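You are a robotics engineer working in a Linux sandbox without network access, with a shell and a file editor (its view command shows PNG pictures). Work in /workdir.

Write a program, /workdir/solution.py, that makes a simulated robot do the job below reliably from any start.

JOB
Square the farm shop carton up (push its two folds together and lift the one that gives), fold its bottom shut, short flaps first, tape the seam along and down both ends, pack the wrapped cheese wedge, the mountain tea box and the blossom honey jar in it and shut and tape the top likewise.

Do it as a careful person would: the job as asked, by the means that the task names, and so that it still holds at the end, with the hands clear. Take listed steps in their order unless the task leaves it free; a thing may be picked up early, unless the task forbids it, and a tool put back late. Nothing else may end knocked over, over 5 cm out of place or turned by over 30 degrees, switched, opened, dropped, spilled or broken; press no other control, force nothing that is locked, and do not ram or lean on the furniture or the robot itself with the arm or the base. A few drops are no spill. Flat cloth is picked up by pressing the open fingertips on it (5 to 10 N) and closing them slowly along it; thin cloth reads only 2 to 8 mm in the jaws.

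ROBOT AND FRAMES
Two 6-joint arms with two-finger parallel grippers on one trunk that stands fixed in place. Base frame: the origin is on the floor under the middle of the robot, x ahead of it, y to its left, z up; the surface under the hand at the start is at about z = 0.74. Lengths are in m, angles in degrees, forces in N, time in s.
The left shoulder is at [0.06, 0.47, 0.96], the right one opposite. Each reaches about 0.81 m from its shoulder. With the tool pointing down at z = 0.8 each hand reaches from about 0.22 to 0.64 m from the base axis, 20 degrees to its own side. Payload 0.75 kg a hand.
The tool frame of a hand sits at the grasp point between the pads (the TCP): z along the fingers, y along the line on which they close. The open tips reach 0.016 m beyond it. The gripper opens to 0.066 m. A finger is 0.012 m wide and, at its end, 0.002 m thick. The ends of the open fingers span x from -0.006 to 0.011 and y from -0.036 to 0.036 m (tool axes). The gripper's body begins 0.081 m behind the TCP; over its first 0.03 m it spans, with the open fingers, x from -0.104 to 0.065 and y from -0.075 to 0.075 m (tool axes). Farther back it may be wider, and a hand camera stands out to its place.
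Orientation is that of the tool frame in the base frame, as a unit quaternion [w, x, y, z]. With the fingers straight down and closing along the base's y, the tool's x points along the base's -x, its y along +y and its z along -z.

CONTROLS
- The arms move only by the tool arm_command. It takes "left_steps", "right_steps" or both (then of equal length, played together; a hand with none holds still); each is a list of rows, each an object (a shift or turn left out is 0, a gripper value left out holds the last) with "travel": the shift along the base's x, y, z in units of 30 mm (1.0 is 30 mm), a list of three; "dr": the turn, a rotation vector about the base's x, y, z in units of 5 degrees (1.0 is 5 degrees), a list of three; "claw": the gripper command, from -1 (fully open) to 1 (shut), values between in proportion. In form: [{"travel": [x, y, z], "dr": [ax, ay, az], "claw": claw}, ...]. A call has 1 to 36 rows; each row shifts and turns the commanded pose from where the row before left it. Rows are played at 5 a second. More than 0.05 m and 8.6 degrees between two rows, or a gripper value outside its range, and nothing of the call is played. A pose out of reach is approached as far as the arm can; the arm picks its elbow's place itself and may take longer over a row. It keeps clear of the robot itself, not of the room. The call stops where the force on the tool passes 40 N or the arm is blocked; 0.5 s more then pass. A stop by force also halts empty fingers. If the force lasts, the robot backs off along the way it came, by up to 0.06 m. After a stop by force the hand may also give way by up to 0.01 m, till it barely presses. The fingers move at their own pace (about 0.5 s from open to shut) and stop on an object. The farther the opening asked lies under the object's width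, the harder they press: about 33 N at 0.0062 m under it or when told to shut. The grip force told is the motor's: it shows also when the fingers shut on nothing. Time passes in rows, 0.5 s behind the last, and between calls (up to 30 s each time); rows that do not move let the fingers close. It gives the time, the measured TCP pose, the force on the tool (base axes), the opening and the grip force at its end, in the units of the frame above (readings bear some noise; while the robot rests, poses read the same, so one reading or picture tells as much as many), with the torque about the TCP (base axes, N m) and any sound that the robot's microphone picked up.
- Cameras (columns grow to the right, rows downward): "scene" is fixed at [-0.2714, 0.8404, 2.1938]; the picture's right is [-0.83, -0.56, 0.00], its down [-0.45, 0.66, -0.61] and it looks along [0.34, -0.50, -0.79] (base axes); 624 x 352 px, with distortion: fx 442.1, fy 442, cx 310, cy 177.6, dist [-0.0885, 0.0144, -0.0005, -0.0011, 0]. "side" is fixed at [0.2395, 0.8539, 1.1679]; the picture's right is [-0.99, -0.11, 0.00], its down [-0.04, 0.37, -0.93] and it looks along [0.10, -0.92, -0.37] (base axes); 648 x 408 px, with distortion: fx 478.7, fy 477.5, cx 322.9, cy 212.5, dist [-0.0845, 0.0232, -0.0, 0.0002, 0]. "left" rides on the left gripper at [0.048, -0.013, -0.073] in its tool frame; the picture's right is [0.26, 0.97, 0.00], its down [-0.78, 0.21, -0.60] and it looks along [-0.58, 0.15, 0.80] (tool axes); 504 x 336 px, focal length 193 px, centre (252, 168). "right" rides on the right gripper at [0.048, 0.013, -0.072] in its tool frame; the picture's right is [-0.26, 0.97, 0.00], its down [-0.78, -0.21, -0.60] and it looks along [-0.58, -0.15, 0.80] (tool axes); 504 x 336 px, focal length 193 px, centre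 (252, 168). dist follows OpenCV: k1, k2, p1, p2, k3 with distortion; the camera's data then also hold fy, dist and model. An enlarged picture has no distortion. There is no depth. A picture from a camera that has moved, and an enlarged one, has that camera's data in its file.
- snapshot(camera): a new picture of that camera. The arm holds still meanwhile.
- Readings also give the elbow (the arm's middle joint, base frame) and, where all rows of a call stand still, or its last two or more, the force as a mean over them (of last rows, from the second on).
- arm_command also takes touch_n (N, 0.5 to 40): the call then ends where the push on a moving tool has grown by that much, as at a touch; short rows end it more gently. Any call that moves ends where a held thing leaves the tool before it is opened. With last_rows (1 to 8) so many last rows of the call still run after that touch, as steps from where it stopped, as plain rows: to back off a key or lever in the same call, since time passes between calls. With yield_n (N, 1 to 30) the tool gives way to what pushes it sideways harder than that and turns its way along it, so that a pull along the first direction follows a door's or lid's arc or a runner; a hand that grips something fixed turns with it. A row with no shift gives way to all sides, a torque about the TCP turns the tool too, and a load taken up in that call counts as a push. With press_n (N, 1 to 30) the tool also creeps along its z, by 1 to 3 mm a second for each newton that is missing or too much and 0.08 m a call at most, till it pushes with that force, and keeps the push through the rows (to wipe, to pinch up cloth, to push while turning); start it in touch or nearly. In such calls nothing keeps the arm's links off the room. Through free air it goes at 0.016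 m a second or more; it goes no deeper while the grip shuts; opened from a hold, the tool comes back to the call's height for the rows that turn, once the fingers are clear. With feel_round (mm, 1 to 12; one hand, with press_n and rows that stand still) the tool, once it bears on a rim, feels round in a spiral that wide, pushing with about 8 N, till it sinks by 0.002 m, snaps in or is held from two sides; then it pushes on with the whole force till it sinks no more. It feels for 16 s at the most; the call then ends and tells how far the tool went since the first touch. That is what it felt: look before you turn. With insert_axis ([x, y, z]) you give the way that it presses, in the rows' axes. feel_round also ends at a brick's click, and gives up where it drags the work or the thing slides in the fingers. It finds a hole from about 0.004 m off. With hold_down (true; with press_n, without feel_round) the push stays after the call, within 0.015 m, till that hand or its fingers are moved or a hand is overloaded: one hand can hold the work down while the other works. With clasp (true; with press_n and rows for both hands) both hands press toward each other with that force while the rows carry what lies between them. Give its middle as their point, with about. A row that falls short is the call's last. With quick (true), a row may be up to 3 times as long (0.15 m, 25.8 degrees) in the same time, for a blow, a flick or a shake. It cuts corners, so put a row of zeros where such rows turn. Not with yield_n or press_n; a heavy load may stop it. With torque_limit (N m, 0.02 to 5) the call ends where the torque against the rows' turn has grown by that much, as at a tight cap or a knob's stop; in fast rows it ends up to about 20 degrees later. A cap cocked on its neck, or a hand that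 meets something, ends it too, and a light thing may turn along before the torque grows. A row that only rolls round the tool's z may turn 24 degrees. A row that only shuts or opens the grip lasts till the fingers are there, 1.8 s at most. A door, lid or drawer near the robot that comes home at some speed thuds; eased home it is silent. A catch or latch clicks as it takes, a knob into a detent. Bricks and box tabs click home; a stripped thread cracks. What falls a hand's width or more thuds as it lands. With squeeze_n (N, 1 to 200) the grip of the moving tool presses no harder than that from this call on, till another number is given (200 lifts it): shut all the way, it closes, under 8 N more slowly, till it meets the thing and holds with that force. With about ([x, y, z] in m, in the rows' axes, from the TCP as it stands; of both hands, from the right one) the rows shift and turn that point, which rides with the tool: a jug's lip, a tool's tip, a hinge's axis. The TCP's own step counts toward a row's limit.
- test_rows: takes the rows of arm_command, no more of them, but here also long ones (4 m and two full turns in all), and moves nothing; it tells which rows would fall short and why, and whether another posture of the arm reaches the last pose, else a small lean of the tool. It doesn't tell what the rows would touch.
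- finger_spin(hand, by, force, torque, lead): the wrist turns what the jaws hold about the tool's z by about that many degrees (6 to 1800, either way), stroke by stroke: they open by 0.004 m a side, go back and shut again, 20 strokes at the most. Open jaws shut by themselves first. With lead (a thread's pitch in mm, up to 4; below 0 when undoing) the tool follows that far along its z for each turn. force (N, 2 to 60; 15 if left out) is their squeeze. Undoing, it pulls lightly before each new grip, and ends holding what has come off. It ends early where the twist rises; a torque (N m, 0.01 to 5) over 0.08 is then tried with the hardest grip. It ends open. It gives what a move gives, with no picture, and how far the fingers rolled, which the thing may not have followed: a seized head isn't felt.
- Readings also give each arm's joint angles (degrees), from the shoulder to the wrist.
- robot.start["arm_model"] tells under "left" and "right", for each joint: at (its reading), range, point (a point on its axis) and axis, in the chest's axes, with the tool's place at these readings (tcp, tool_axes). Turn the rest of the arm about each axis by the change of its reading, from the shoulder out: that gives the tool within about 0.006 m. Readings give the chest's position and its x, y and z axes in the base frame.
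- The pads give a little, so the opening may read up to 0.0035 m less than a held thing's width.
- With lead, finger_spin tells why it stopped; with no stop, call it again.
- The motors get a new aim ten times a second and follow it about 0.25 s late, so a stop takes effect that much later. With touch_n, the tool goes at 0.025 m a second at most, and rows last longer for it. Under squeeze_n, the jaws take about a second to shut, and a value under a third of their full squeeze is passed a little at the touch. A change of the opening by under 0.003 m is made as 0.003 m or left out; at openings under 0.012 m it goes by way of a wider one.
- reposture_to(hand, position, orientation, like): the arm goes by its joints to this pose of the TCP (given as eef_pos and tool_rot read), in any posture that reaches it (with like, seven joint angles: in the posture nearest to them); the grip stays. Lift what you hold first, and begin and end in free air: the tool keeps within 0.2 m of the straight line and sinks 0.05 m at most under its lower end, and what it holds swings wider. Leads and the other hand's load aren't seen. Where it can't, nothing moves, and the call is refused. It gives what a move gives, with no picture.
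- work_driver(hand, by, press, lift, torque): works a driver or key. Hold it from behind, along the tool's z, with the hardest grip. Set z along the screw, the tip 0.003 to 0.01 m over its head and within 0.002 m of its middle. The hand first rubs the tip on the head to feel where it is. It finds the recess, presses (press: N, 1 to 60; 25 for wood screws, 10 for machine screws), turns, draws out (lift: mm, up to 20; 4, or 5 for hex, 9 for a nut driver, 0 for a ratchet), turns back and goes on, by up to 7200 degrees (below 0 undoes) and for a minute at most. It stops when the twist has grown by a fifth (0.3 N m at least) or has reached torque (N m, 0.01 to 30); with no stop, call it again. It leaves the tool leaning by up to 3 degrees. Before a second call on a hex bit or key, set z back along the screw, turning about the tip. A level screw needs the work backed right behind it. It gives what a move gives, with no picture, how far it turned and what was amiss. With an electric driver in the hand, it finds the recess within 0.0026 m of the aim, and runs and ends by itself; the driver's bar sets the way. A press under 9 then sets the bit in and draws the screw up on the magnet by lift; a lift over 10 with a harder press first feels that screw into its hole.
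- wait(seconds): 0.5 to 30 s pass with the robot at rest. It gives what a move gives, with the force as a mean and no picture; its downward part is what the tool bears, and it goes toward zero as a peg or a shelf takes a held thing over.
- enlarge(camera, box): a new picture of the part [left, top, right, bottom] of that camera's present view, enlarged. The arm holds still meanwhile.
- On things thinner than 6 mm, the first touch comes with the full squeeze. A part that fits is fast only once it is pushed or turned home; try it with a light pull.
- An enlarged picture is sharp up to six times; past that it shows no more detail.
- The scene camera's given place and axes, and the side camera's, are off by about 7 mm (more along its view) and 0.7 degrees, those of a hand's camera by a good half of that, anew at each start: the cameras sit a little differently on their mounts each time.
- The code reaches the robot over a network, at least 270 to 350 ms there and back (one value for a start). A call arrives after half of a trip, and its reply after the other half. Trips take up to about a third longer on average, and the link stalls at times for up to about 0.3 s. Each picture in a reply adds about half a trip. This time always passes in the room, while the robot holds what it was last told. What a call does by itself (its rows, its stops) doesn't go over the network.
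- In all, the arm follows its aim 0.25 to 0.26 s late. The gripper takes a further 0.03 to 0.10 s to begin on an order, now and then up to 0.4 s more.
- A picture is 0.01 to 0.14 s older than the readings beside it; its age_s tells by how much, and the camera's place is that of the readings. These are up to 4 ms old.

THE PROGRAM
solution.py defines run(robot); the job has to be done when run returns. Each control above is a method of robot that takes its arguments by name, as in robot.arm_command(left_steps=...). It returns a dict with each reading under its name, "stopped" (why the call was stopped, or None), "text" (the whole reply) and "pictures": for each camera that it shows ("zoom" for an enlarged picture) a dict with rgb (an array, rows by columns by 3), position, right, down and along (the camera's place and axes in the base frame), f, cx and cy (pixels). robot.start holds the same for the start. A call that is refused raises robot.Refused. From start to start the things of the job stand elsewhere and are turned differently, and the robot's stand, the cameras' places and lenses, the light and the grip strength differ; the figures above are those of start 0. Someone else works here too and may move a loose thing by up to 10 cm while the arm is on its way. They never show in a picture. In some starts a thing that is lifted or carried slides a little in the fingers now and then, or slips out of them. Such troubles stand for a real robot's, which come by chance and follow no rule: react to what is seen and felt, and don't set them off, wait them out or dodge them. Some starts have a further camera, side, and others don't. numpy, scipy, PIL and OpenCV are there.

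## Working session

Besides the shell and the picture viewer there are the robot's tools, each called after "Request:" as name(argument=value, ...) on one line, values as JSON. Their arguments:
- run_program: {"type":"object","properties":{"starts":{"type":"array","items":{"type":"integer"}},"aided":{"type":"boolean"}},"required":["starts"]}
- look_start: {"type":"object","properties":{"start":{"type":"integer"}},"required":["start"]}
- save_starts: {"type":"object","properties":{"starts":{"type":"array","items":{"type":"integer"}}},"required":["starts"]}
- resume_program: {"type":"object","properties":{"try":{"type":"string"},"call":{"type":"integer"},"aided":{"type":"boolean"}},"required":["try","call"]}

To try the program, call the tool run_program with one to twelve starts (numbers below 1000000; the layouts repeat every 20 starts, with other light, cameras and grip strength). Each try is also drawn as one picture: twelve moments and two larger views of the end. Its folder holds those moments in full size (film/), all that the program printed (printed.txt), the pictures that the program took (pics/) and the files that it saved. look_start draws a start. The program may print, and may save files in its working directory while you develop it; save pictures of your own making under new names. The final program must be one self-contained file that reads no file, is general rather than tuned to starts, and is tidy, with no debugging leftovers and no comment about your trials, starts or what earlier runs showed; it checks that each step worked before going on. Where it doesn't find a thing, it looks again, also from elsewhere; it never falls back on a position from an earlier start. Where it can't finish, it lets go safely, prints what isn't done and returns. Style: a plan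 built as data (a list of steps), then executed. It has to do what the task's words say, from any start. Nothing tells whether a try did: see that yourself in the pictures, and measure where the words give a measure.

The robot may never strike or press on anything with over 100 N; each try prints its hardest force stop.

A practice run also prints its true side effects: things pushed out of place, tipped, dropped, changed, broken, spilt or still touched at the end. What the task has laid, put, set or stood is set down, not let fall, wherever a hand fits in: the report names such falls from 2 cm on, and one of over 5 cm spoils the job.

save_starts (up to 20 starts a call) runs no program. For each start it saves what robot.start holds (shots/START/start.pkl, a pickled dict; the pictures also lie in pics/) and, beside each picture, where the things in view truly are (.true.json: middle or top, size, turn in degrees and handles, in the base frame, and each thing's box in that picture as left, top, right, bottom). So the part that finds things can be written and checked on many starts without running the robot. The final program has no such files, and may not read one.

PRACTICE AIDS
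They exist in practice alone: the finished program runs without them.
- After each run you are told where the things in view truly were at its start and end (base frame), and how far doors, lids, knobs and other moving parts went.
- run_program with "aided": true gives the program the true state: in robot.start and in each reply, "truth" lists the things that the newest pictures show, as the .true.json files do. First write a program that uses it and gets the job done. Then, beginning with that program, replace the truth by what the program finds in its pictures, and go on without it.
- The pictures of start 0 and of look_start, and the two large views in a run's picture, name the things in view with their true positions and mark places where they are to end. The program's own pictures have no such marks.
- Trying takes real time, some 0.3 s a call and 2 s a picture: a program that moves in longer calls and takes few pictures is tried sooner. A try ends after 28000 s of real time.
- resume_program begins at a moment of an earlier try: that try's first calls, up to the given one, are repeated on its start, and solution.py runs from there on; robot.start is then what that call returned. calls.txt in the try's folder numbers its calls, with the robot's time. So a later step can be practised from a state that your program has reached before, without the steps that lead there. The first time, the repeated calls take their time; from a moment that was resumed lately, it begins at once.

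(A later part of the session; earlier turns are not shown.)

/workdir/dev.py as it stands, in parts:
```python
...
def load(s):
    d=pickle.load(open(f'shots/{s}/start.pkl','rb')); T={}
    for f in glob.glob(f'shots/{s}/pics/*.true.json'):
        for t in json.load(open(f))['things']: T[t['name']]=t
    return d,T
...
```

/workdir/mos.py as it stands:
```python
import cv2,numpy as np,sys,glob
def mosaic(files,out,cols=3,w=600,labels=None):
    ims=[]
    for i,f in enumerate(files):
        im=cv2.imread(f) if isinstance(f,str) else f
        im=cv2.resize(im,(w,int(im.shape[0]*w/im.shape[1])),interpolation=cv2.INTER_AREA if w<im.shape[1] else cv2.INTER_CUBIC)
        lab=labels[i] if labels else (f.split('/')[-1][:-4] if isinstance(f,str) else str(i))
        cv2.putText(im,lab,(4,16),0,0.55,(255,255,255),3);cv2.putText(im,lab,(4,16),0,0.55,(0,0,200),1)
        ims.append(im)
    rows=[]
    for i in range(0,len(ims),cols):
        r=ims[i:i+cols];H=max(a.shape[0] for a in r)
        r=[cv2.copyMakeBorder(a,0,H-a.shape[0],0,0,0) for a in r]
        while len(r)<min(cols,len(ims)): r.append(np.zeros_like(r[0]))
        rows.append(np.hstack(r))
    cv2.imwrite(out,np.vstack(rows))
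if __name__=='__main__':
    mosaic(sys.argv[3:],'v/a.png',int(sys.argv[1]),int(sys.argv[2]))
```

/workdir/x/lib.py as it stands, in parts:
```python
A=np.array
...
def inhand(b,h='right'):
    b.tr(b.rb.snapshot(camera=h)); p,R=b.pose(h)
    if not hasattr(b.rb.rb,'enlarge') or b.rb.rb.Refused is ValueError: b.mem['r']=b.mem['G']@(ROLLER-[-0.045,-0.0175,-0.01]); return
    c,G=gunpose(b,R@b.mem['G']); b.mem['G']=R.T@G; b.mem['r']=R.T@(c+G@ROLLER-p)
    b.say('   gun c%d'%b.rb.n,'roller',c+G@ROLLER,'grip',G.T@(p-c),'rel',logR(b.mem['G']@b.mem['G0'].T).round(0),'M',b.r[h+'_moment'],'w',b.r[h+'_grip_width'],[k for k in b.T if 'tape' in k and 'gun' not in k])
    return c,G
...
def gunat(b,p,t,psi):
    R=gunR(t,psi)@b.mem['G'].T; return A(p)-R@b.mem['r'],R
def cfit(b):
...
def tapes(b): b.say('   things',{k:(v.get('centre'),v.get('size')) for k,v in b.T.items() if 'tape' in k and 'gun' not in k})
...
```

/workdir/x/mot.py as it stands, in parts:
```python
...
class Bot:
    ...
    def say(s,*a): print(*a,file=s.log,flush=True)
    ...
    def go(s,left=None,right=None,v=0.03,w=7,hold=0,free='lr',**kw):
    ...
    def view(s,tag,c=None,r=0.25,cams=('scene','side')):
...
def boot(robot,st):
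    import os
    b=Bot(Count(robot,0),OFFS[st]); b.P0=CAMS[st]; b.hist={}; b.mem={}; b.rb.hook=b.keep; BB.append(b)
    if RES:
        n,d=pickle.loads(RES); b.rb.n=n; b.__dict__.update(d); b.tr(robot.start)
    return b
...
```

```bash
cd /workdir; cat x/kin.py x/mot.py x/lib.py; cat mk.py dry.py
```

```text
import numpy as np, cv2, json, pickle
from scipy.spatial.transform import Rotation as Ro
def q2R(q): return Ro.from_quat([q[1],q[2],q[3],q[0]]).as_matrix()
def R2q(R):
    q=Ro.from_matrix(R).as_quat(); return [q[3],q[0],q[1],q[2]]
def rv(v): return Ro.from_rotvec(np.radians(v)).as_matrix()
def logR(R): return np.degrees(Ro.from_matrix(R).as_rotvec())
def Rx(a):
    a=np.radians(a);c,s=np.cos(a),np.sin(a); return np.array([[1,0,0],[0,c,-s],[0,s,c]])
def Ry(a):
    a=np.radians(a);c,s=np.cos(a),np.sin(a); return np.array([[c,0,s],[0,1,0],[-s,0,c]])
def Rz(a):
    a=np.radians(a);c,s=np.cos(a),np.sin(a); return np.array([[c,-s,0],[s,c,0],[0,0,1]])
DOWN=np.diag([-1.,1,-1])
SH={'left':np.array([0.06,0.47,0.96]),'right':np.array([0.06,-0.47,0.96])}
SG={'left':np.array([-1,1,1,-1,1,-1.]),'right':np.ones(6)}
RT=Ry(90)
UP=np.array([0.0596,0,0.3]); FORE=0.3; HAND=0.1997
LIM=np.array([[-175,175],[-104,70],[2,178],[-175,175],[-105,126],[-175,175]],float)
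def joints(r,h): return np.delete(np.array(r[h+'_joint angles'],float),2)*SG[h]
def fk(h,q,full=False):
    A=Rz(q[0]); B=A@Ry(q[1]); e=SH[h]+B@UP; C=B@Ry(q[2]-90); w=e+C[:,0]*FORE
    D=C@Rx(q[3]); E=D@Ry(q[4]); F=E@Rx(q[5]); p=w+E[:,0]*HAND
    if full: return p,F@RT,np.array([SH[h],SH[h],e,w,w,w]),np.array([[0,0,1],A[:,1],A[:,1],C[:,0],D[:,1],E[:,0]])
    return p,F@RT
def ik(h,p,R,near=None):
    w=p-R[:,2]*HAND-SH[h]; q1=np.degrees(np.arctan2(w[1],w[0])); r=np.hypot(w[0],w[1]); d=np.linalg.norm(w); a=np.linalg.norm(UP)
    c=(a*a+d*d-FORE**2)/(2*a*d)
    if c>1: return None
    lean=np.degrees(np.arctan2(r,w[2])-np.arccos(c)); q2=lean-np.degrees(np.arctan2(UP[0],UP[2]))
    f=np.array([r,w[2]])-a*np.array([np.sin(np.radians(lean)),np.cos(np.radians(lean))])
    pitch=np.degrees(np.arctan2(-f[1],f[0])); q3=pitch+90-q2
    M=(Rz(q1)@Ry(pitch)).T@R@RT.T
    q5=np.degrees(np.arccos(np.clip(M[0,0],-1,1))); q4=np.degrees(np.arctan2(M[1,0],-M[2,0])); q6=np.degrees(np.arctan2(M[0,1],M[0,2]))
    wrap=lambda x:(x+180)%360-180
    s=[np.array([q1,q2,q3,q4,q5,q6]),np.array([q1,q2,q3,wrap(q4+180),-q5,wrap(q6+180)])]
    if near is None: return s[0]
    return min(s,key=lambda x:np.abs(x-near).sum())
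np.set_printoptions(precision=3,suppress=True,linewidth=170)
OFFS={10:{'right':[-1.03,0.13,0.16,4.26,-1.82,1.83],'left':[-0.51,0.06,0.13,2.01,0.2,-0.15]}}
def unit(v): v=np.array(v,float); return v/np.linalg.norm(v)
def frame(z,y=None,x=None):
    z=unit(z)
    if y is not None: x=unit(np.cross(y,z))
    else: x=unit(np.array(x,float)-z*np.dot(x,z))
    return np.c_[x,np.cross(z,x),z]
def claw(w): return float(np.clip(1-2*w/0.066,-1,1))
FRIC=np.array([0.16,0.56,0.48,0.19,0.24,0.18]); SAG=np.array([0,0.09,0.07,0.5,0.4,1.0])
def grav(h,q,load=None):
    p,R,O,A=fk(h,q,True); e=O[2];w=O[3]
    ms=[(0.8,O[0]+(e-O[0])*0.7,2),(0.32,e+(w-e)*0.35,3),(0.41,e+(w-e)*0.8,4),(0.12,w+R[:,2]*0.04,5),(0.6,w+R[:,2]*0.11-R[:,0]*0.02,6)]
    if load is not None: ms.append((load[0],p+R@load[1],6))
    return np.array([sum(A[j]@np.cross(c-O[j],[0,0,-9.81*m]) for m,c,k in ms if k>j) for j in range(6)])
class Count:
    def __init__(s,rb,n): s.rb=rb; s.n=n; s.start=rb.start; s.Refused=rb.Refused; s.hook=None
    def __getattr__(s,k):
        def f(**kw):
            if s.hook: s.hook()
            s.n+=1; return getattr(s.rb,k)(**kw)
        return f
RES=None; BB=[]
class Bot:
    def keep(s):
        s.hist[s.rb.n]=dict(cmd=dict(s.cmd),aim=dict(s.aim),lean=dict(s.lean),T=dict(s.T),mem=dict(s.mem)); pickle.dump(s.hist,open('state.pkl','wb'))
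    def __init__(s,robot,off):
        s.rb=robot; s.r=robot.start; s.off={h:np.array(v,float) for h,v in off.items()}
        s.cmd={h:s.read(h) for h in SH}; s.log=open('log.txt','w'); s.n=0; s.T={}; s.tr(s.r)
        s.aim={h:s.q(h)+s.off[h] for h in SH}; s.lean={h:np.zeros(6) for h in SH}; s.load={h:None for h in SH}; s.verbose=True
        for h in SH: s.cmd[h]=fk(h,s.q(h)-SAG*grav(h,s.q(h)))
    def tr(s,r):
        for t in r.get('truth') or []: s.T[t['name'].replace('farm shop carton ','')]=t
    def say(s,*a): print(*a,file=s.log,flush=True)
    def read(s,h): return np.array(s.r[h+'_eef_pos']),q2R(s.r[h+'_tool_rot'])
    def q(s,h):
        q=joints(s.r,h); k=ik(h,*s.read(h),q); return k if k is not None and np.abs(k-q).max()<0.3 else q
    def pose(s,h): return fk(h,s.q(h)+s.off[h])
    def goal(s,h): return fk(h,s.aim[h])
    def F(s,h): return np.array(s.r[h+'_wrist_force'])
    def go(s,left=None,right=None,v=0.03,w=7,hold=0,free='lr',**kw):
        P={h:(p if isinstance(p,list) else [p]) for h,p in (('left',left),('right',right)) if p is not None}
        n=max(len(p) for p in P.values()); rows={h:[] for h in P}; cur={h:s.goal(h) for h in P}; c={h:(s.cmd[h],s.aim[h],s.lean[h]) for h in P}; cs={h:[] for h in P}
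        for i in range(n):
            W={h:P[h][min(i,len(P[h])-1)] for h in P}
            m=max(1,*[int(np.ceil(max(np.linalg.norm(W[h][0]-cur[h][0])/v,np.linalg.norm(logR(W[h][1]@cur[h][1].T))/w)-1e-6)) for h in P])
            for h in P:
                p0,R0=cur[h]; p1,R1=np.array(W[h][0],float),W[h][1]; d=logR(R1@R0.T)
                for k in range(1,m+1):
                    cm,q0,ln=c[h]
                    q=ik(h,p0+(p1-p0)*k/m,rv(d*k/m)@R0,q0)
                    if q is None: raise RuntimeError(f'{h} out of reach {p1}')
                    if (q<LIM[:,0]).any() or (q>LIM[:,1]).any(): s.say('LIMIT',h,q)
                    ln=np.clip(ln+(q-q0)/0.3,-1,1)
                    pr,Rr=fk(h,q-s.off[h]+FRIC*ln-SAG*grav(h,q,s.load[h])); dp=pr-cm[0]; dr=logR(Rr@cm[1].T)
                    dp*=min(1,0.049/(np.linalg.norm(dp)+1e-9)); dr*=min(1,8.5/(np.linalg.norm(dr)+1e-9))
                    row={'travel':list(dp/0.03),'dr':list(dr/5)}
                    if len(W[h])>2 and k==1: row['claw']=claw(W[h][2])
                    rows[h].append(row); c[h]=((cm[0]+dp,rv(dr)@cm[1]),q,ln); cs[h].append(c[h])
                cur[h]=(p1,R1)
        for h in P: rows[h]+=[{}]*hold; cs[h]+=[cs[h][-1]]*hold
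        N=len(rows[h])
        for i in range(0,N,36):
            s.r=s.rb.arm_command(**{h+'_steps':rows[h][i:i+36] for h in P},**kw); s.tr(s.r)
            for h in P: s.cmd[h],s.aim[h],s.lean[h]=(s.read(h),s.q(h)+s.off[h],np.zeros(6)) if s.r['stopped'] else cs[h][min(i+35,N-1)]
            if 'reach' in s.r.get('text','') or 'short' in s.r.get('text',''): s.say('TEXT',s.r['text'][:300].replace('\n',' '))
            if s.r['stopped']: s.say('STOP',s.r['stopped'][:90]); break
        for h in P:
            p,R=s.pose(h); e=p-cur[h][0]; er=logR(R@cur[h][1].T)
            if s.verbose: s.say(' c%d'%s.rb.n,h[0],p,'e',(e*1000).round(1),er.round(1),'F',s.F(h).round(0),'w',s.r[h+'_grip_width'],'q',s.q(h).round(0).astype(int))
            if h[0] in free and not s.r['stopped'] and np.linalg.norm(e)<0.04: s.cmd[h]=(s.cmd[h][0]+0.5*e,rv(0.5*er)@s.cmd[h][1])
        return s.r['stopped']
    def grip(s,h,wd,**kw):
        s.r=s.rb.arm_command(**{h+'_steps':[{'claw':claw(wd)},{},{}]},**kw); s.tr(s.r); s.say(' grip',h,s.r[h+'_grip_width'],s.r[h+'_finger_force'],s.r['stopped'])
    def view(s,tag,c=None,r=0.25,cams=('scene','side')):
        for cam in cams:
            pic=s.P0[cam] if cam in ('scene','side') else None
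            if c is None or pic is None: rr=s.rb.snapshot(camera=cam); im=rr['pictures'][cam]
            else:
                X=np.array([pic['right'],pic['down'],pic['along']])@(np.array(c)-pic['position']); u,v=pic['f']*X[:2]/X[2]+[pic['cx'],pic['cy']]; d=pic['f']*r/X[2]; H,W=pic['rgb'].shape[:2]
                rr=s.rb.enlarge(camera=cam,box=[int(max(u-d,0)),int(max(v-d*0.6,0)),int(min(u+d,W)),int(min(v+d*0.6,H))]); im=rr['pictures']['zoom']
            s.tr(rr); cv2.imwrite('v%02d_%s_%s.png'%(s.n,tag,cam),im['rgb'][:,:,::-1])
        s.n+=1; s.state(tag)
    def state(s,tag):
        T=s.T; c=T.get('farm shop carton',{})
        s.say('#',tag,'c%d'%s.rb.n,c.get('centre'),c.get('yaw'),c.get('tilt'),' '.join('%s=%.0f'%(''.join(w[0] for w in n.split()),t['now']) for n,t in sorted(T.items()) if abs(t.get('now',0))>0.6 and n not in('back wall','left wall')))
def boot(robot,st):
    import os
    b=Bot(Count(robot,0),OFFS[st]); b.P0=CAMS[st]; b.hist={}; b.mem={}; b.rb.hook=b.keep; BB.append(b)
    if RES:
        n,d=pickle.loads(RES); b.rb.n=n; b.__dict__.update(d); b.tr(robot.start)
    return b
CAMS={}
A=np.array
tip=lambda p,R,o=(0,0,0.016):(A(p)-R@A(o),R)
def dirv(az,tilt):
    a,t=np.radians(az),np.radians(tilt); return A([np.cos(a)*np.sin(t),np.sin(a)*np.sin(t),-np.cos(t)])
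def carry(b,h,p,yaw,q,yaw2,z,zs=0.88):
    R=Rz(yaw)@DOWN; R2=Rz(yaw2)@DOWN
    b.go(**{h:[([*p,zs],R,0.066),([*p,z+0.04],R)]},hold=2); b.go(**{h:([*p,z],R)},v=0.012,hold=1); b.grip(h,0.0,squeeze_n=15); b.grip(h,0.0)
    b.go(**{h:[([*p,zs],R),([*q,zs],R2),([*q,z+0.02],R2)]}); b.go(**{h:([*q,z+0.001],R2)},v=0.008); b.grip(h,0.066,squeeze_n=200); b.go(**{h:([*q,zs],R2)})
def ang(b,n='right wall'): return b.T[n]['now']
def cpos(b): return A(b.T['farm shop carton']['centre'])
from scipy.optimize import least_squares
ROLLER=A([0.142,-0.052,0])
def gunpose(b,R0):
    g=b.T['red tape gun']; c=A(g['centre']); hv=A(g['handles'][0])-c
    def f(w):
        R=rv(w)@R0; a=np.radians(g['yaw'])
        return [*((R@[-0.0934,-0.017,0]-hv)/0.0007),(np.degrees(np.arccos(np.clip(R[2,2],-1,1)))-g['tilt'])/0.4,(R[0,0]*np.sin(a)-R[1,0]*np.cos(a))/0.008,*(w/50)]
    return c,rv(least_squares(f,np.zeros(3)).x)@R0
def inhand(b,h='right'):
    b.tr(b.rb.snapshot(camera=h)); p,R=b.pose(h)
    if not hasattr(b.rb.rb,'enlarge') or b.rb.rb.Refused is ValueError: b.mem['r']=b.mem['G']@(ROLLER-[-0.045,-0.0175,-0.01]); return
    c,G=gunpose(b,R@b.mem['G']); b.mem['G']=R.T@G; b.mem['r']=R.T@(c+G@ROLLER-p)
    b.say('   gun c%d'%b.rb.n,'roller',c+G@ROLLER,'grip',G.T@(p-c),'rel',logR(b.mem['G']@b.mem['G0'].T).round(0),'M',b.r[h+'_moment'],'w',b.r[h+'_grip_width'],[k for k in b.T if 'tape' in k and 'gun' not in k])
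    return c,G
def gunR(t,psi):
    t=unit(t); n=A([0,0,1.]); a=np.radians(psi); X=-(np.cos(a)*t+np.sin(a)*n); Z=np.cross(n,t); return np.c_[X,np.cross(Z,X),Z]
def gunat(b,p,t,psi):
    R=gunR(t,psi)@b.mem['G'].T; return A(p)-R@b.mem['r'],R
def cfit(b):
    T={}
    for cam in('scene','side','left','right'):
        r=b.rb.snapshot(camera=cam); b.tr(r); T.update({t['name'].replace('farm shop carton ',''):t for t in r.get('truth') or []})
        if sum(k.endswith(('flap','wall')) for k in T)>=7 and any(k.endswith('wall') for k in T): break
    if not T: return b.mem.get('dry')
    th=[180-t['now'] if k=='back wall' else t['now'] for k,t in T.items() if k.endswith('wall')][0]; a=np.radians(th)
    e=A([-np.cos(a),np.sin(a),0]); m=A([np.sin(a),np.cos(a),0]); Y=A([0,1,0]); X=A([1,0,0])
    W={'front':-.075*e-.0015*Y,'back':.075*e+.0015*Y,'left':.11*X+.0015*m,'right':-.11*X-.0015*m}; P=[];Q=[]
    for k,t in T.items():
        w=k.split()
        if w[0] not in W: continue
        if w[1]=='wall': P.append(W[w[0]]); Q.append(t['centre'])
        else: P.append(W[w[0]]+A([0,0,(.051 if w[0] in('front','back') else .047)*(1 if w[1]=='top' else -1)])); Q.append(t['pivot'])
    P=A(P);Q=A(Q); R=Ro.align_vectors(Q-Q.mean(0),P-P.mean(0))[0].as_matrix(); c=Q.mean(0)-R@P.mean(0)
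    b.say('  CARTON c%d'%b.rb.n,c,'X',R[:,0].round(2),'Z',R[:,2].round(2),'th',th,' '.join('%s=%.0f'%(''.join(w[0] for w in n.split()),t['now']) for n,t in sorted(T.items()) if n.endswith('flap') and abs(t['now'])>0.6))
    return c,R,th
def touchpt(R,n):
    d=float(R[:,0]@n); return A([0.0025+0.0055*np.clip(d/0.1,-1,1),0,0.016])
def clasp_pose(c,R,pt,a,half,cl,pref):
    n=-R@A(a,float); y=R@A(cl,float); z=unit(A(pref,float)-y*(y@pref)); Rt=frame(z,y=y)
    return tip(c+R@(A(pt)+A(a,float)*half),Rt,touchpt(Rt,n))
def wall(b,cams=('side','scene','right','left')):
    for cam in cams:
        r=b.rb.snapshot(camera=cam); b.tr(r); T={t['name'].replace('farm shop carton ',''):t for t in r.get('truth') or []}
        v=[180-t['now'] if k=='back wall' else t['now'] for k,t in T.items() if k.endswith('wall') and 'now' in t]
        if v: b.say('  wall c%d'%b.rb.n,v,T.get('farm shop carton',{}).get('centre'),T.get('farm shop carton',{}).get('tilt')); return v[0]
    return 0
def clasp_both(c,R,half,tilt,off=(0,0,0)):
    out={}
    for h,s in(('left',1),('right',-1)):
        X,Y,Z=R.T; t=np.radians(tilt); z=-s*X*np.cos(t)+Z*np.sin(t); Rt=frame(z,y=np.cross(-s*X,-Z))
        out[h]=tip(c+s*X*half+R@A(off),Rt,touchpt(Rt,-s*X))
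    return out
def both(b,L,**k): return b.go(left=[w['left'] for w in L],right=[w['right'] for w in L],**k)
def lean(az,tilt,yaw): 
    a=np.radians(az); return rv(tilt*A([np.sin(a),-np.cos(a),0]))@Rz(yaw)@DOWN
def cframe(c,R):
    u=R[:,0]*np.sign(R[0,0]); u=unit([u[0],u[1],0]); return np.c_[u,np.cross([0,0,1],u),[0,0,1]]
def long_way(c,F,zh):
    X,Y,Z=F.T; wl=0.04
    def at(beta,r,rr,tl,tr,dl=0,dr=0,ax=0,dz=0):
        s,k=np.sin(np.radians(beta)),np.cos(np.radians(beta)); o=A([c[0],c[1],zh+dz])
        RL=F@Rx(-tl)@Ry(-ax)@Rz(180)@DOWN; RR=F@Rx(tr)@Rz(90)@DOWN
        return {'left':tip(o+X*dl+Y*(0.075-r*s+0.003*k)+Z*(r*k+0.003*s),RL,(0.0025,-wl/2,0.016)),'right':tip(o+X*dr-Y*(0.075-rr*s+0.003*k)+Z*(rr*k+0.003*s),RR,(0.0025,0,0.016))}
    return at
def flaps(b,tag=''):
    T={}
    for cam in('side','scene','left','right'):
        r=b.rb.snapshot(camera=cam); b.tr(r); T.update({t['name'].replace('farm shop carton ',''):t for t in r.get('truth') or []})
        if sum(k.endswith(b.mem.get('end','bottom')+' flap') for k in T)==4: break
    b.say('  flaps c%d'%b.rb.n,tag,' '.join('%s=%.1f'%(''.join(w[0] for w in n.split()),t['now']) for n,t in sorted(T.items()) if n.endswith(('flap','right wall')) and abs(t['now'])>0.6))
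def dryrun(b): return b.rb.rb.Refused is ValueError
def takegun(b):
    b.go(right=([0.33,-0.5,0.95],DOWN,0.066)); b.tr(b.rb.snapshot(camera='right'))
    g=b.T['red tape gun']; G=Rz(g['yaw']); c=A(g['centre'])
    p=c+G@[-0.045,-0.0175,0]; p[2]=0.759; R=G@Rz(180)@DOWN
    b.go(right=[(p+[0,0,0.15],Rz(-90)@DOWN),(p+[0,0,0.1],R),(p+[0,0,0.04],R)],hold=2)
    b.go(right=(p,R),v=0.01,hold=1); b.grip('right',0.0,squeeze_n=200)
    b.mem['G']=b.mem['G0']=R.T@G; b.load['right']=(0.4,A([0.04,0,0.05]))
    b.go(right=[(p+[0,0,0.05],R),(p+[0.04,0,0.15],R),(p+[0.08,0,0.25],R)],v=0.015,hold=2,free='')
    if dryrun(b): b.mem['G']=Ry(-39)@b.mem['G0']
    inhand(b)
def tapes(b): b.say('   things',{k:(v.get('centre'),v.get('size')) for k,v in b.T.items() if 'tape' in k and 'gun' not in k})
def jline(b,h,*poses,step=5):
    q=b.aim[h]; out=[]
    for P in poses:
        q1=ik(h,A(P[0],float),P[1],q); n=int(np.ceil(np.abs(q1-q).max()/step))
        out+=[fk(h,q+(q1-q)*k/n) for k in range(1,n+1)]; q=q1
    return out
import sys,pickle,numpy as np
src=''.join(open('x/'+f+'.py').read()+'\n' for f in ['kin','mot'])
cams={}
for s in (10,):
    d=pickle.load(open(f'shots/{s}/start.pkl','rb'))
    src+=f'CAMS[{s}]={{'+','.join(repr(k)+':dict('+','.join(f'{a}=np.array({np.array(v[a]).tolist()})' for a in ('position','right','down','along','f','cx','cy'))+f',rgb=np.zeros({v["rgb"].shape}))' for k,v in d['pictures'].items() if k in('scene','side'))+'}\n'
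import glob
for f in sys.argv[1:]:
    if f[0]=='@':
        r,n,*o=f[1:].split(':'); o=int(o[0]) if o else 0; h=pickle.load(open(glob.glob(f'runs/{int(r):03d}_*/state.pkl')[0],'rb')); n=int(n); src+='RES=%r\n'%pickle.dumps((n,h[n-o]))
    else: src+=open('x/'+f+'.py').read()+'\n'
src+='_run=run\ndef run(robot):\n    try: _run(robot)\n    finally: BB[0].keep()\n'
open('solution.py','w').write(src)
import sys,os,runpy,pickle,numpy as np
from dev import load
d,T=load(10); T['red tape gun']={'name':'red tape gun','centre':[0.394,-0.536,0.769],'yaw':10.0,'tilt':0,'handles':[[0.305,-0.569,0.769]]}; G=runpy.run_path('solution.py'); os.makedirs('/tmp/dry',exist_ok=True); os.chdir('/tmp/dry')
class Rb:
    Refused=ValueError
    def __init__(s):
        s.r=dict(d,truth=list(T.values()),stopped=None)
        if G.get('RES'):
            st=pickle.loads(G['RES'])[1]; s.r['truth']=list(st['T'].values())
            for h in('left','right'): s.set(h,*st['cmd'][h],st['aim'][h])
        s.start=dict(s.r)
    def set(s,h,p,R,near):
        q=G['ik'](h,p,R,near); assert q is not None,(h,p)
        s.r[h+'_eef_pos']=p; s.r[h+'_tool_rot']=G['R2q'](R); s.r[h+'_joint angles']=np.insert(q*G['SG'][h],2,0)
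    def arm_command(s,**k):
        for h in('left','right'):
            for row in k.get(h+'_steps',[]):
                s.set(h,np.array(s.r[h+'_eef_pos'])+0.03*np.array(row.get('travel',[0,0,0])),G['rv'](5*np.array(row.get('dr',[0,0,0])))@G['q2R'](s.r[h+'_tool_rot']),G['joints'](s.r,h))
        return dict(s.r)
    def wait(s,**k): return dict(s.r)
    def snapshot(s,camera): return {"truth":[],'pictures':d['pictures']}
    def enlarge(s,camera,box): return {'pictures':{'zoom':d['pictures'][camera]}}
try: G['run'](Rb())
finally:
    for l in open('log.txt'):
        if ' q [' in l: print(l.split(' e [')[0],l.split(' q ')[1],end='')
        elif 'LIMIT' in l: print(l,end='')
```

```bash
cd /workdir; cat x/e18.py x/e19.py x/e17.py; cat runs/031_start10/log.txt; ls runs/031_start10 runs/031_start10/film; cat runs/031_start10/calls.txt | tail -40
```

```text
def run(robot):
    b=boot(robot,10); T=[-1,0,0]; p,R=b.goal('left'); b.go(left=(p+[0.008,0,-0.004],R),v=0.004,hold=1,free='')
    takegun(b); b.mem['dry']=(A([0.368,-0.04,0.8665]),np.c_[[-1,0,0],[0,1,0.],[0,0,-1]],90); c,R,th=cfit(b); y=c[1]; xw=c[0]+0.113; zt=0.9195
    b.go(right=jline(b,'right',gunat(b,[xw+0.03,y-0.16,0.91],T,80)),w=8,v=0.04,hold=2,free=''); inhand(b)
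    b.go(right=[gunat(b,[xw+0.035,y-0.08,0.88],T,80),gunat(b,[xw+0.035,y,0.87],T,80)],v=0.015,hold=2); inhand(b)
    b.go(right=gunat(b,[xw+0.025,y,0.87],T,80),v=0.015,hold=2); inhand(b); b.view('pre',[xw,y,0.92],0.15,cams=('right','scene','side'))
def run(robot):
    b=boot(robot,10); T=[-1,0,0]; b.load['right']=(0.4,A([0.04,0,0.05])); y=-0.046; xw=0.4835; zt=0.9195
    if dryrun(b): b.mem['G']=Ry(-47)@b.mem['G0']
    inhand(b)
    b.go(right=[gunat(b,[xw+0.028,y-0.08,0.885],T,76),gunat(b,[xw+0.028,y,0.88],T,76)],v=0.015,hold=2)
    for k in range(2): b.go(right=gunat(b,[xw+0.024-0.004*k,y,0.878],T,78),hold=1); inhand(b)
    V=lambda tag,x,cams=('scene',): (inhand(b),cfit(b),b.view(tag,[x,y,0.91],0.12,cams=cams),tapes(b))
    b.go(right=gunat(b,[xw+0.006,y,0.878],T,78),v=0.003,hold=4,free=''); V('touch',xw)
    b.go(right=gunat(b,[xw+0.008,y,0.915],T,76),v=0.005,hold=1,free=''); V('up',xw)
    b.go(right=[gunat(b,[xw+0.007,y,0.927],T,72),gunat(b,[xw-0.002,y,0.932],T,70),gunat(b,[xw-0.02,y,0.929],T,68)],v=0.004,hold=1,free=''); V('edge',xw)
    b.go(right=gunat(b,[xw-0.1,y,0.928],T,70),v=0.005,hold=1,free=''); V('mid',xw-0.05,('scene','side','left'))
def run(robot):
    b=boot(robot,10); b.mem['dry']=(A([0.393,-0.055,0.8665]),np.c_[[0.05,1,0],[1,-0.05,0.],[0,0,-1]],90); c,R,th=cfit(b)
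    X=unit([R[0,0],R[1,0],0]); a=np.degrees(np.arctan2(X[1],X[0])); zh=0.9135
    def at(u,z,t): return {h:tip([*(c+X*s*(0.113-u))[:2],zh+z],lean(a+(180 if s>0 else 0),t,a-90)) for h,s in(('left',1),('right',-1))}
    b.verbose=False; IN=[at(0.05,0.003,20),at(0.043,-0.024,15),at(0.03,-0.038,8)]; OUT=IN[::-1][1:]+[at(0.045,0.03,20)]
    for k in range(2): b.r=b.rb.wait(seconds=30)
    flaps(b,'in'); both(b,OUT,v=0.015); flaps(b,'80s')
    for k in range(4): both(b,IN+OUT,v=0.015,free='')
    flaps(b,'4x')
    both(b,IN+[at(0.02,-0.04,0),at(0.014,-0.04,-6)],v=0.01,hold=2,free=''); flaps(b,'in'); b.r=b.rb.wait(seconds=20); flaps(b,'in')
    both(b,[at(0.03,-0.036,6),at(0.043,-0.024,15),at(0.05,0.0,20),at(0.045,0.04,25),at(0.02,0.09,30)],v=0.015); c,R,th=cfit(b); b.verbose=True
    b.go(left=([0.33,0.2,1.05],DOWN,0.04))
    a=np.degrees(np.arctan2(R[1,0],R[0,0]))-90; p0=c+Rz(a)@[-0.0765,0,0]; p0[2]=0.938; c1=A([0.37,-0.03,0.938]); p1=c1+[0,-0.0765,0]
    R0=Rz(a-90)@DOWN
    b.go(right=[([0.35,-0.15,1.05],lean(55,10,-20),0.04),(p0+[0,0,0.09],lean(55,10,a-90)),(p0+[0,0,0.06],R0),(p0,R0)],hold=2); b.grip('right',0,squeeze_n=15); b.grip('right',0); cfit(b)
    cc=A([c[0],c[1],0.938])
    b.go(right=[(cc+(c1-cc)*k+Rz(a+(90-a)*k)@[-0.0765,0,0],Rz((a-90)*(1-k))@DOWN) for k in np.arange(1,10)/9],w=5,hold=2); cfit(b)
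    b.grip('right',0.03,squeeze_n=200); b.go(right=(p1+[0,0,0.09],lean(50,12,0)))
    b.mem['dry']=(A([0.37,-0.03,0.8665]),np.c_[[-1,0,0],[0,1,0.],[0,0,-1]],90); c,R,th=cfit(b); F=cframe(c,R); at=long_way(c,F,0.9175)
    W=at(0,0.06,0.06,35,35); up=A([0,0.04,0.04]); dn=A([0,-0.04,0.04])
    b.go(left=[([0.33,0.17,1.04],lean(-90,15,-90)),(W['left'][0]+up,W['left'][1])],right=[([0.37,-0.18,1.04],lean(90,20,45),0.0),(W['right'][0]+dn,W['right'][1])])
    both(b,[at(-10,0.062,0.062,35,35)],hold=2)
    for L in ([at(10,0.062,0.062,35,35),at(25,0.064,0.064,35,35)],[at(45,0.062,0.06,35,35)],[at(60,0.058,0.055,35,38)],[at(75,0.056,0.05,33,40,-0.02,0.02,10)],[at(90,0.055,0.05,25,40,-0.045,0.045,20)]):
        both(b,L,v=0.006,w=4,hold=1,free=''); cfit(b)
        if abs(b.F('left')[1]-b.F('right')[1])>42: return
    b.view('both',c+[0,0,0.04],cams=('scene','side'))
    both(b,[at(90,0.055,0.05,12,40,-0.06,0.06,25,-0.002),at(90,0.055,0.05,0,40,-0.07,0.06,30,-0.004)],v=0.006,w=4,hold=1,free=''); cfit(b)
    W=at(90,0.055,0.05,0,40,-0.07,0.06,30,0.06); b.go(right=[W['right'],([0.36,-0.3,1.02],DOWN,0.066)]); cfit(b)
    b.view('hold',c+[0,0,0.04],cams=('scene','side','left'))
   gun c180 roller [ 0.518 -0.205  0.904] grip [-0.053 -0.015 -0.021] rel [  3. -47.   0.] M [-0.12, 0.23, 0.11] w 0.0217 []
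 c181 r [ 0.501 -0.022  1.071] e [ 1.2  2.6 -7.5] [-0.7  1.1  0.1] F [-16. -12. -11.] w 0.0217 q [ 38  36  45  26  69 -66]
 c182 r [ 0.506 -0.026  1.073] e [ 3.5 -1.2 -3.4] [-0.4  0.5 -0.2] F [-15. -11. -10.] w 0.0217 q [ 37  37  42  27  72 -65]
   gun c183 roller [ 0.508 -0.051  0.877] grip [-0.051 -0.014 -0.021] rel [ -0. -47.  -1.] M [0.14, -0.12, -0.14] w 0.0217 []
 c184 r [ 0.501 -0.022  1.062] e [  0.7   2.8 -13.5] [-1.1  1.2  0. ] F [19. 13.  1.] w 0.0217 q [ 38  35  47  26  67 -63]
   gun c185 roller [ 0.5   -0.047  0.865] grip [-0.051 -0.014 -0.022] rel [ -1. -47.  -1.] M [-0.02, 0.39, 0.13] w 0.0217 []
 c186 r [ 0.491 -0.027  1.07 ] e [ 4.7 -2.7 -5.2] [-0.7 -0.  -0. ] F [17. 12.  0.] w 0.0217 q [ 39  31  54  25  63 -64]
   gun c187 roller [ 0.494 -0.049  0.873] grip [-0.051 -0.015 -0.021] rel [  1. -47.  -0.] M [-0.03, 0.22, 0.18] w 0.0217 []
  CARTON c188 [ 0.37  -0.045  0.866] X [-1.    0.02 -0.  ] Z [ 0. -0. -1.] th 92.1 bbf=89 btf=-1 fbf=89 ftf=4 lbf=91 rbf=93
# touch c189 [0.371, -0.122, 0.866] -1.0 90 bbf=89 btf=-1 fbf=89 ftf=4 lbf=91 rbf=93 rw=92
   things {}
 c190 r [ 0.484 -0.024  1.111] e [ 3.4  0.5 -0.7] [-0.1  0.2 -0.3] F [-1. -2. -9.] w 0.0217 q [ 39  31  46  23  70 -61]
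   gun c191 roller [ 0.496 -0.047  0.915] grip [-0.051 -0.016 -0.022] rel [  2. -47.  -0.] M [0.31, 0.01, -0.05] w 0.0217 []
  CARTON c192 [ 0.37  -0.045  0.866] X [-1.    0.02  0.  ] Z [-0. -0. -1.] th 92.1 bbf=89 btf=-1 fbf=89 ftf=4 lbf=91 rbf=93
# up c193 [0.371, -0.122, 0.866] -1.0 90 bbf=89 btf=-1 fbf=89 ftf=4 lbf=91 rbf=93 rw=92
   things {}
 c194 r [ 0.429 -0.024  1.123] e [3.9 0.5 1.5] [-0.3 -0.1  0.1] F [13. 11.  1.] w 0.0217 q [ 45  18  66  19  57 -64]
   gun c195 roller [ 0.466 -0.048  0.931] grip [-0.051 -0.016 -0.022] rel [  0. -47.  -0.] M [-0.15, 0.38, 0.1] w 0.0217 []
  CARTON c196 [ 0.37  -0.045  0.866] X [-1.    0.02  0.  ] Z [-0. -0. -1.] th 92.1 bbf=89 btf=-1 fbf=89 ftf=4 lbf=91 rbf=93
# edge c197 [0.371, -0.122, 0.866] -1.0 90 bbf=89 btf=-1 fbf=89 ftf=4 lbf=91 rbf=93 rw=92
   things {}
 c198 r [ 0.354 -0.024  1.124] e [ 3.3 -0.1  2.1] [-0.6 -0.1  0.1] F [ 9. 11.  1.] w 0.0217 q [ 53   7  81  14  51 -55]
   gun c199 roller [ 0.388 -0.046  0.931] grip [-0.051 -0.016 -0.021] rel [  2. -47.  -0.] M [-0.15, 0.38, 0.07] w 0.0217 []
  CARTON c200 [ 0.37  -0.045  0.866] X [-1.    0.02  0.  ] Z [-0. -0. -1.] th 92.1 bbf=90 btf=-1 fbf=89 ftf=4 lbf=91 rbf=93
# mid c203 [0.371, -0.122, 0.866] -1.0 90 bbf=90 btf=-1 fbf=89 ftf=4 lbf=91 rbf=93 rw=92
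   things {}
runs/031_start10:
calls.txt
film
film.png
log.txt
pics
printed.txt
solution.py
state.pkl
v00_touch_scene.png
v01_up_scene.png
v02_edge_scene.png
v03_mid_left.png
v03_mid_scene.png
v03_mid_side.png

runs/031_start10/film:
00_368s.png
01_388s.png
02_388s.png
03_409s.png
04_413s.png
05_413s.png
06_417s.png
07_417s.png
08_422s.png
09_428s.png
10_428s.png
11_429s.png
164 367.0 s snapshot
165 367.4 s enlarge
166 367.9 s enlarge
167 368.4 s snapshot
168 370.1 s arm_command
169 372.5 s arm_command
170 372.8 s snapshot
171 379.6 s arm_command
172 381.4 s arm_command
173 383.2 s arm_command
174 388.4 s arm_command
175 388.7 s snapshot
176 389.2 s snapshot
177 397.5 s arm_command
178 400.9 s arm_command
179 401.3 s snapshot
180 401.8 s snapshot
181 405.8 s arm_command
182 407.0 s arm_command
183 407.3 s snapshot
184 408.7 s arm_command
185 409.0 s snapshot
186 411.8 s arm_command
187 412.1 s snapshot
188 412.5 s snapshot
189 413.0 s enlarge
190 415.8 s arm_command
191 416.1 s snapshot
192 416.5 s snapshot
193 417.0 s enlarge
194 421.6 s arm_command
195 421.9 s snapshot
196 422.3 s snapshot
197 422.8 s enlarge
198 427.0 s arm_command
199 427.3 s snapshot
200 427.7 s snapshot
201 428.2 s enlarge
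202 428.6 s enlarge
203 429.1 s snapshot
```

```bash
cd /workdir; python3 -c "
import json
d=json.load(open('shots/10/pics/000_scene.true.json')) if __import__('os').path.exists('shots/10/pics/000_scene.true.json') else None
print(d)
"; ls shots/10 shots/10/pics; ls v | head -50
```

```text
{'time_s': 0.0, 'things': [{'name': 'farm shop carton', 'centre': [0.375, -0.125, 0.742], 'size': [0.22, 0.101, 0.004], 'yaw': -90.0, 'tilt': 0, 'foot_top_z': [0.74, 0.743]}, {'name': 'wrapped cheese wedge', 'centre': [0.377, 0.276, 0.76], 'size': [0.12, 0.052, 0.04], 'yaw': -153.0, 'tilt': 0, 'foot_top_z': [0.74, 0.78], 'box': [255, 113, 291, 137]}, {'name': 'farm shop carton inside', 'top': [0.33, -0.125, 0.818], 'size': [0.208, 0.138], 'yaw': -90.0}, {'name': 'mountain tea box', 'centre': [0.527, 0.107, 0.76], 'size': [0.11, 0.052, 0.04], 'yaw': -171.0, 'tilt': 0, 'foot_top_z': [0.74, 0.78], 'box': [308, 136, 349, 164]}, {'name': 'blossom honey jar', 'centre': [0.384, 0.109, 0.771], 'size': [0.052, 0.052, 0.062], 'yaw': -175.0, 'tilt': 0, 'foot_top_z': [0.74, 0.802], 'box': [273, 140, 291, 165]}, {'name': 'farm shop carton left bottom flap', 'centre': [0.29, -0.09, 0.748], 'handles': [[0.26, -0.114, 0.749]], 'moves': 'turns', 'axis': [0.0, -1.0, 0.03], 'pivot': [0.328, -0.09, 0.748], 'now': 0.0, 'shut_open': [90.0, 0.0], 'box': [241, 190, 277, 233]}, {'name': 'farm shop carton left wall', 'centre': [0.375, -0.09, 0.748], 'moves': 'turns', 'axis': [-1.0, 0.0, 0.0], 'pivot': [0.375, -0.165, 0.749], 'now': 2.0, 'shut_open': [90.0, 0.0], 'box': [269, 184, 314, 228]}, {'name': 'farm shop carton front bottom flap', 'centre': [0.286, -0.125, 0.742], 'handles': [[0.256, -0.089, 0.742]], 'moves': 'turns', 'axis': [0.0, 1.0, 0.0], 'pivot': [0.324, -0.125, 0.742], 'now': 0.0, 'shut_open': [90.0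, 0.0], 'box': [241, 194, 276, 234]}, {'name': 'farm shop carton left top flap', 'centre': [0.46, -0.09, 0.748], 'handles': [[0.49, -0.09, 0.748]], 'moves': 'turns', 'axis': [0.0, 1.0, -0.03], 'pivot': [0.422, -0.09, 0.748], 'now': 0.0, 'shut_open': [90.0, 0.0], 'box': [303, 180, 343, 222]}, {'name': 'farm shop carton front top flap', 'centre': [0.464, -0.125, 0.742], 'handles': [[0.494, -0.125, 0.742]], 'moves': 'turns', 'axis': [0.0, -1.0, 0.0], 'pivot': [0.426, -0.125, 0.742], 'now': 0.0, 'shut_open': [90.0, 0.0], 'box': [317, 181, 344, 222]}, {'name': 'farm shop carton back bottom flap', 'centre': [0.286, -0.275, 0.751], 'handles': [[0.256, -0.311, 0.751]], 'moves': 'turns', 'axis': [0.0, -1.0, 0.0], 'pivot': [0.324, -0.275, 0.751], 'now': 0.0, 'shut_open': [90.0, 0.0], 'box': [245, 229, 291, 315]}, {'name': 'farm shop carton back wall', 'centre': [0.375, -0.275, 0.751], 'moves': 'turns', 'axis': [-1.0, 0.0, 0.0], 'pivot': [0.375, -0.385, 0.749], 'now': 178.0, 'shut_open': [90.0, 0.0], 'box': [275, 222, 341, 309]}, {'name': 'farm shop carton right bottom flap', 'centre': [0.29, -0.31, 0.744], 'handles': [[0.26, -0.286, 0.744]], 'moves': 'turns', 'axis': [0.0, 1.0, -0.03], 'pivot': [0.328, -0.31, 0.744], 'now': -0.0, 'shut_open': [90.0, 0.0], 'box': [256, 308, 291, 316]}, {'name': 'farm shop carton right wall', 'centre': [0.375, -0.31, 0.744], 'moves': 'turns', 'axis': [-1.0, 0.0, 0.0], 'pivot': [0.375, -0.235, 0.743], 'now': 2.0, 'shut_open': [90.0, 0.0], 'box': [293, 300, 338, 310]}, {'name': 'farm shop carton back top flap', 'centre': [0.464, -0.275, 0.751], 'handles': [[0.494, -0.275, 0.751]], 'moves': 'turns', 'axis': [0.0, 1.0, 0.0], 'pivot': [0.426, -0.275, 0.751], 'now': 0.0, 'shut_open': [90.0, 0.0], 'box': [316, 217, 375, 298]}, {'name': 'farm shop carton right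 top flap', 'centre': [0.46, -0.31, 0.744], 'handles': [[0.49, -0.31, 0.744]], 'moves': 'turns', 'axis': [0.0, -1.0, 0.03], 'pivot': [0.422, -0.31, 0.744], 'now': -0.0, 'shut_open': [90.0, 0.0], 'box': [340, 292, 372, 299]}]}
shots/10:
pics
start.pkl

shots/10/pics:
000_left.json
000_left.png
000_left.true.json
000_right.json
000_right.png
000_right.true.json
000_scene.json
000_scene.png
000_scene.true.json
000_side.json
000_side.png
000_side.true.json
a.png
all_right0.png
all_right1.png
all_scene0.png
all_scene1.png
all_side0.png
all_side1.png
cal10.pkl
cal19.pkl
cal7.pkl
s0_left.png
s0_right.png
s0_scene.png
s0_side.png
```

```bash
cd /workdir; python3 mos.py 3 1800 runs/031_start10/v0*.png
```

```text
(no output)
```

View /workdir/v/a.png

```text
read_image /workdir/v/a.png failed: ret.returncode=1, ret.stderr=b'convert: the picture is 5400x2209 pixels; each side may be at most 4096\n'
```

```bash
cd /workdir; cat mos.py; python3 mos.py 3 600 runs/031_start10/v0*.png
```

```text
import cv2,numpy as np,sys,glob
def mosaic(files,out,cols=3,w=600,labels=None):
    ims=[]
    for i,f in enumerate(files):
        im=cv2.imread(f) if isinstance(f,str) else f
        im=cv2.resize(im,(w,int(im.shape[0]*w/im.shape[1])),interpolation=cv2.INTER_AREA if w<im.shape[1] else cv2.INTER_CUBIC)
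        lab=labels[i] if labels else (f.split('/')[-1][:-4] if isinstance(f,str) else str(i))
        cv2.putText(im,lab,(4,16),0,0.55,(255,255,255),3);cv2.putText(im,lab,(4,16),0,0.55,(0,0,200),1)
        ims.append(im)
    rows=[]
    for i in range(0,len(ims),cols):
        r=ims[i:i+cols];H=max(a.shape[0] for a in r)
        r=[cv2.copyMakeBorder(a,0,H-a.shape[0],0,0,0) for a in r]
        while len(r)<min(cols,len(ims)): r.append(np.zeros_like(r[0]))
        rows.append(np.hstack(r))
    cv2.imwrite(out,np.vstack(rows))
if __name__=='__main__':
    mosaic(sys.argv[3:],'v/a.png',int(sys.argv[1]),int(sys.argv[2]))
```

View /workdir/v/a.png

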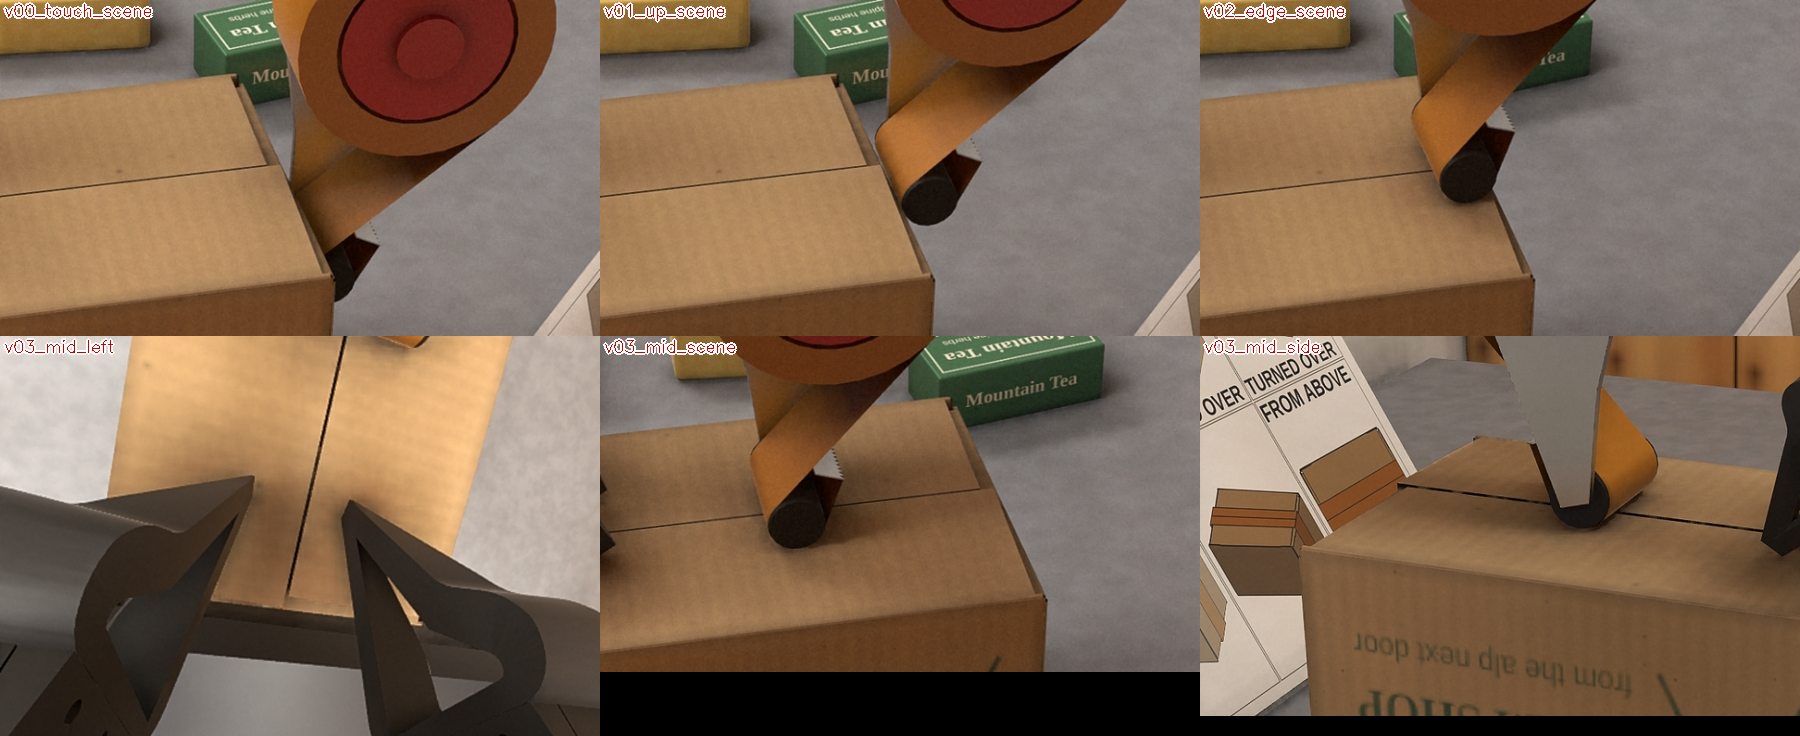

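```bash
cd /workdir; cat > x/e20.py <<'E'
def run(robot):
    b=boot(robot,10); T=[-1,0,0]; b.load['right']=(0.4,A([0.04,0,0.05])); y=-0.046; xw=0.4835; zt=0.9195
    V=lambda tag,x,cams=('scene',): (inhand(b),cfit(b),b.view(tag,[x,y,0.91],0.12,cams=cams),tapes(b))
    b.go(right=[gunat(b,[xw-0.1,y,0.945],T,70),gunat(b,[xw-0.02,y,0.945],T,66)],v=0.01,hold=1,free='')
    for z in (0.93,0.925,0.92,0.915):
        b.go(right=gunat(b,[xw-0.02,y,z],T,66),v=0.005,hold=4,free=''); b.say(b.r['text'][:600].replace('\n',' | ')); inhand(b)
    b.go(right=gunat(b,[xw-0.06,y,0.915],T,66),v=0.005,hold=1,free=''); V('a',xw-0.05)
    b.go(right=gunat(b,[xw-0.11,y,0.915],T,66),v=0.005,hold=1,free=''); V('b',xw-0.05,('scene','side'))
    b.go(right=gunat(b,[xw-0.11,y,0.96],T,66),v=0.005,hold=1,free=''); V('c',xw-0.05,('scene','side'))
E
python3 mk.py lib e20 @31:199
```

```text
(no output)
```

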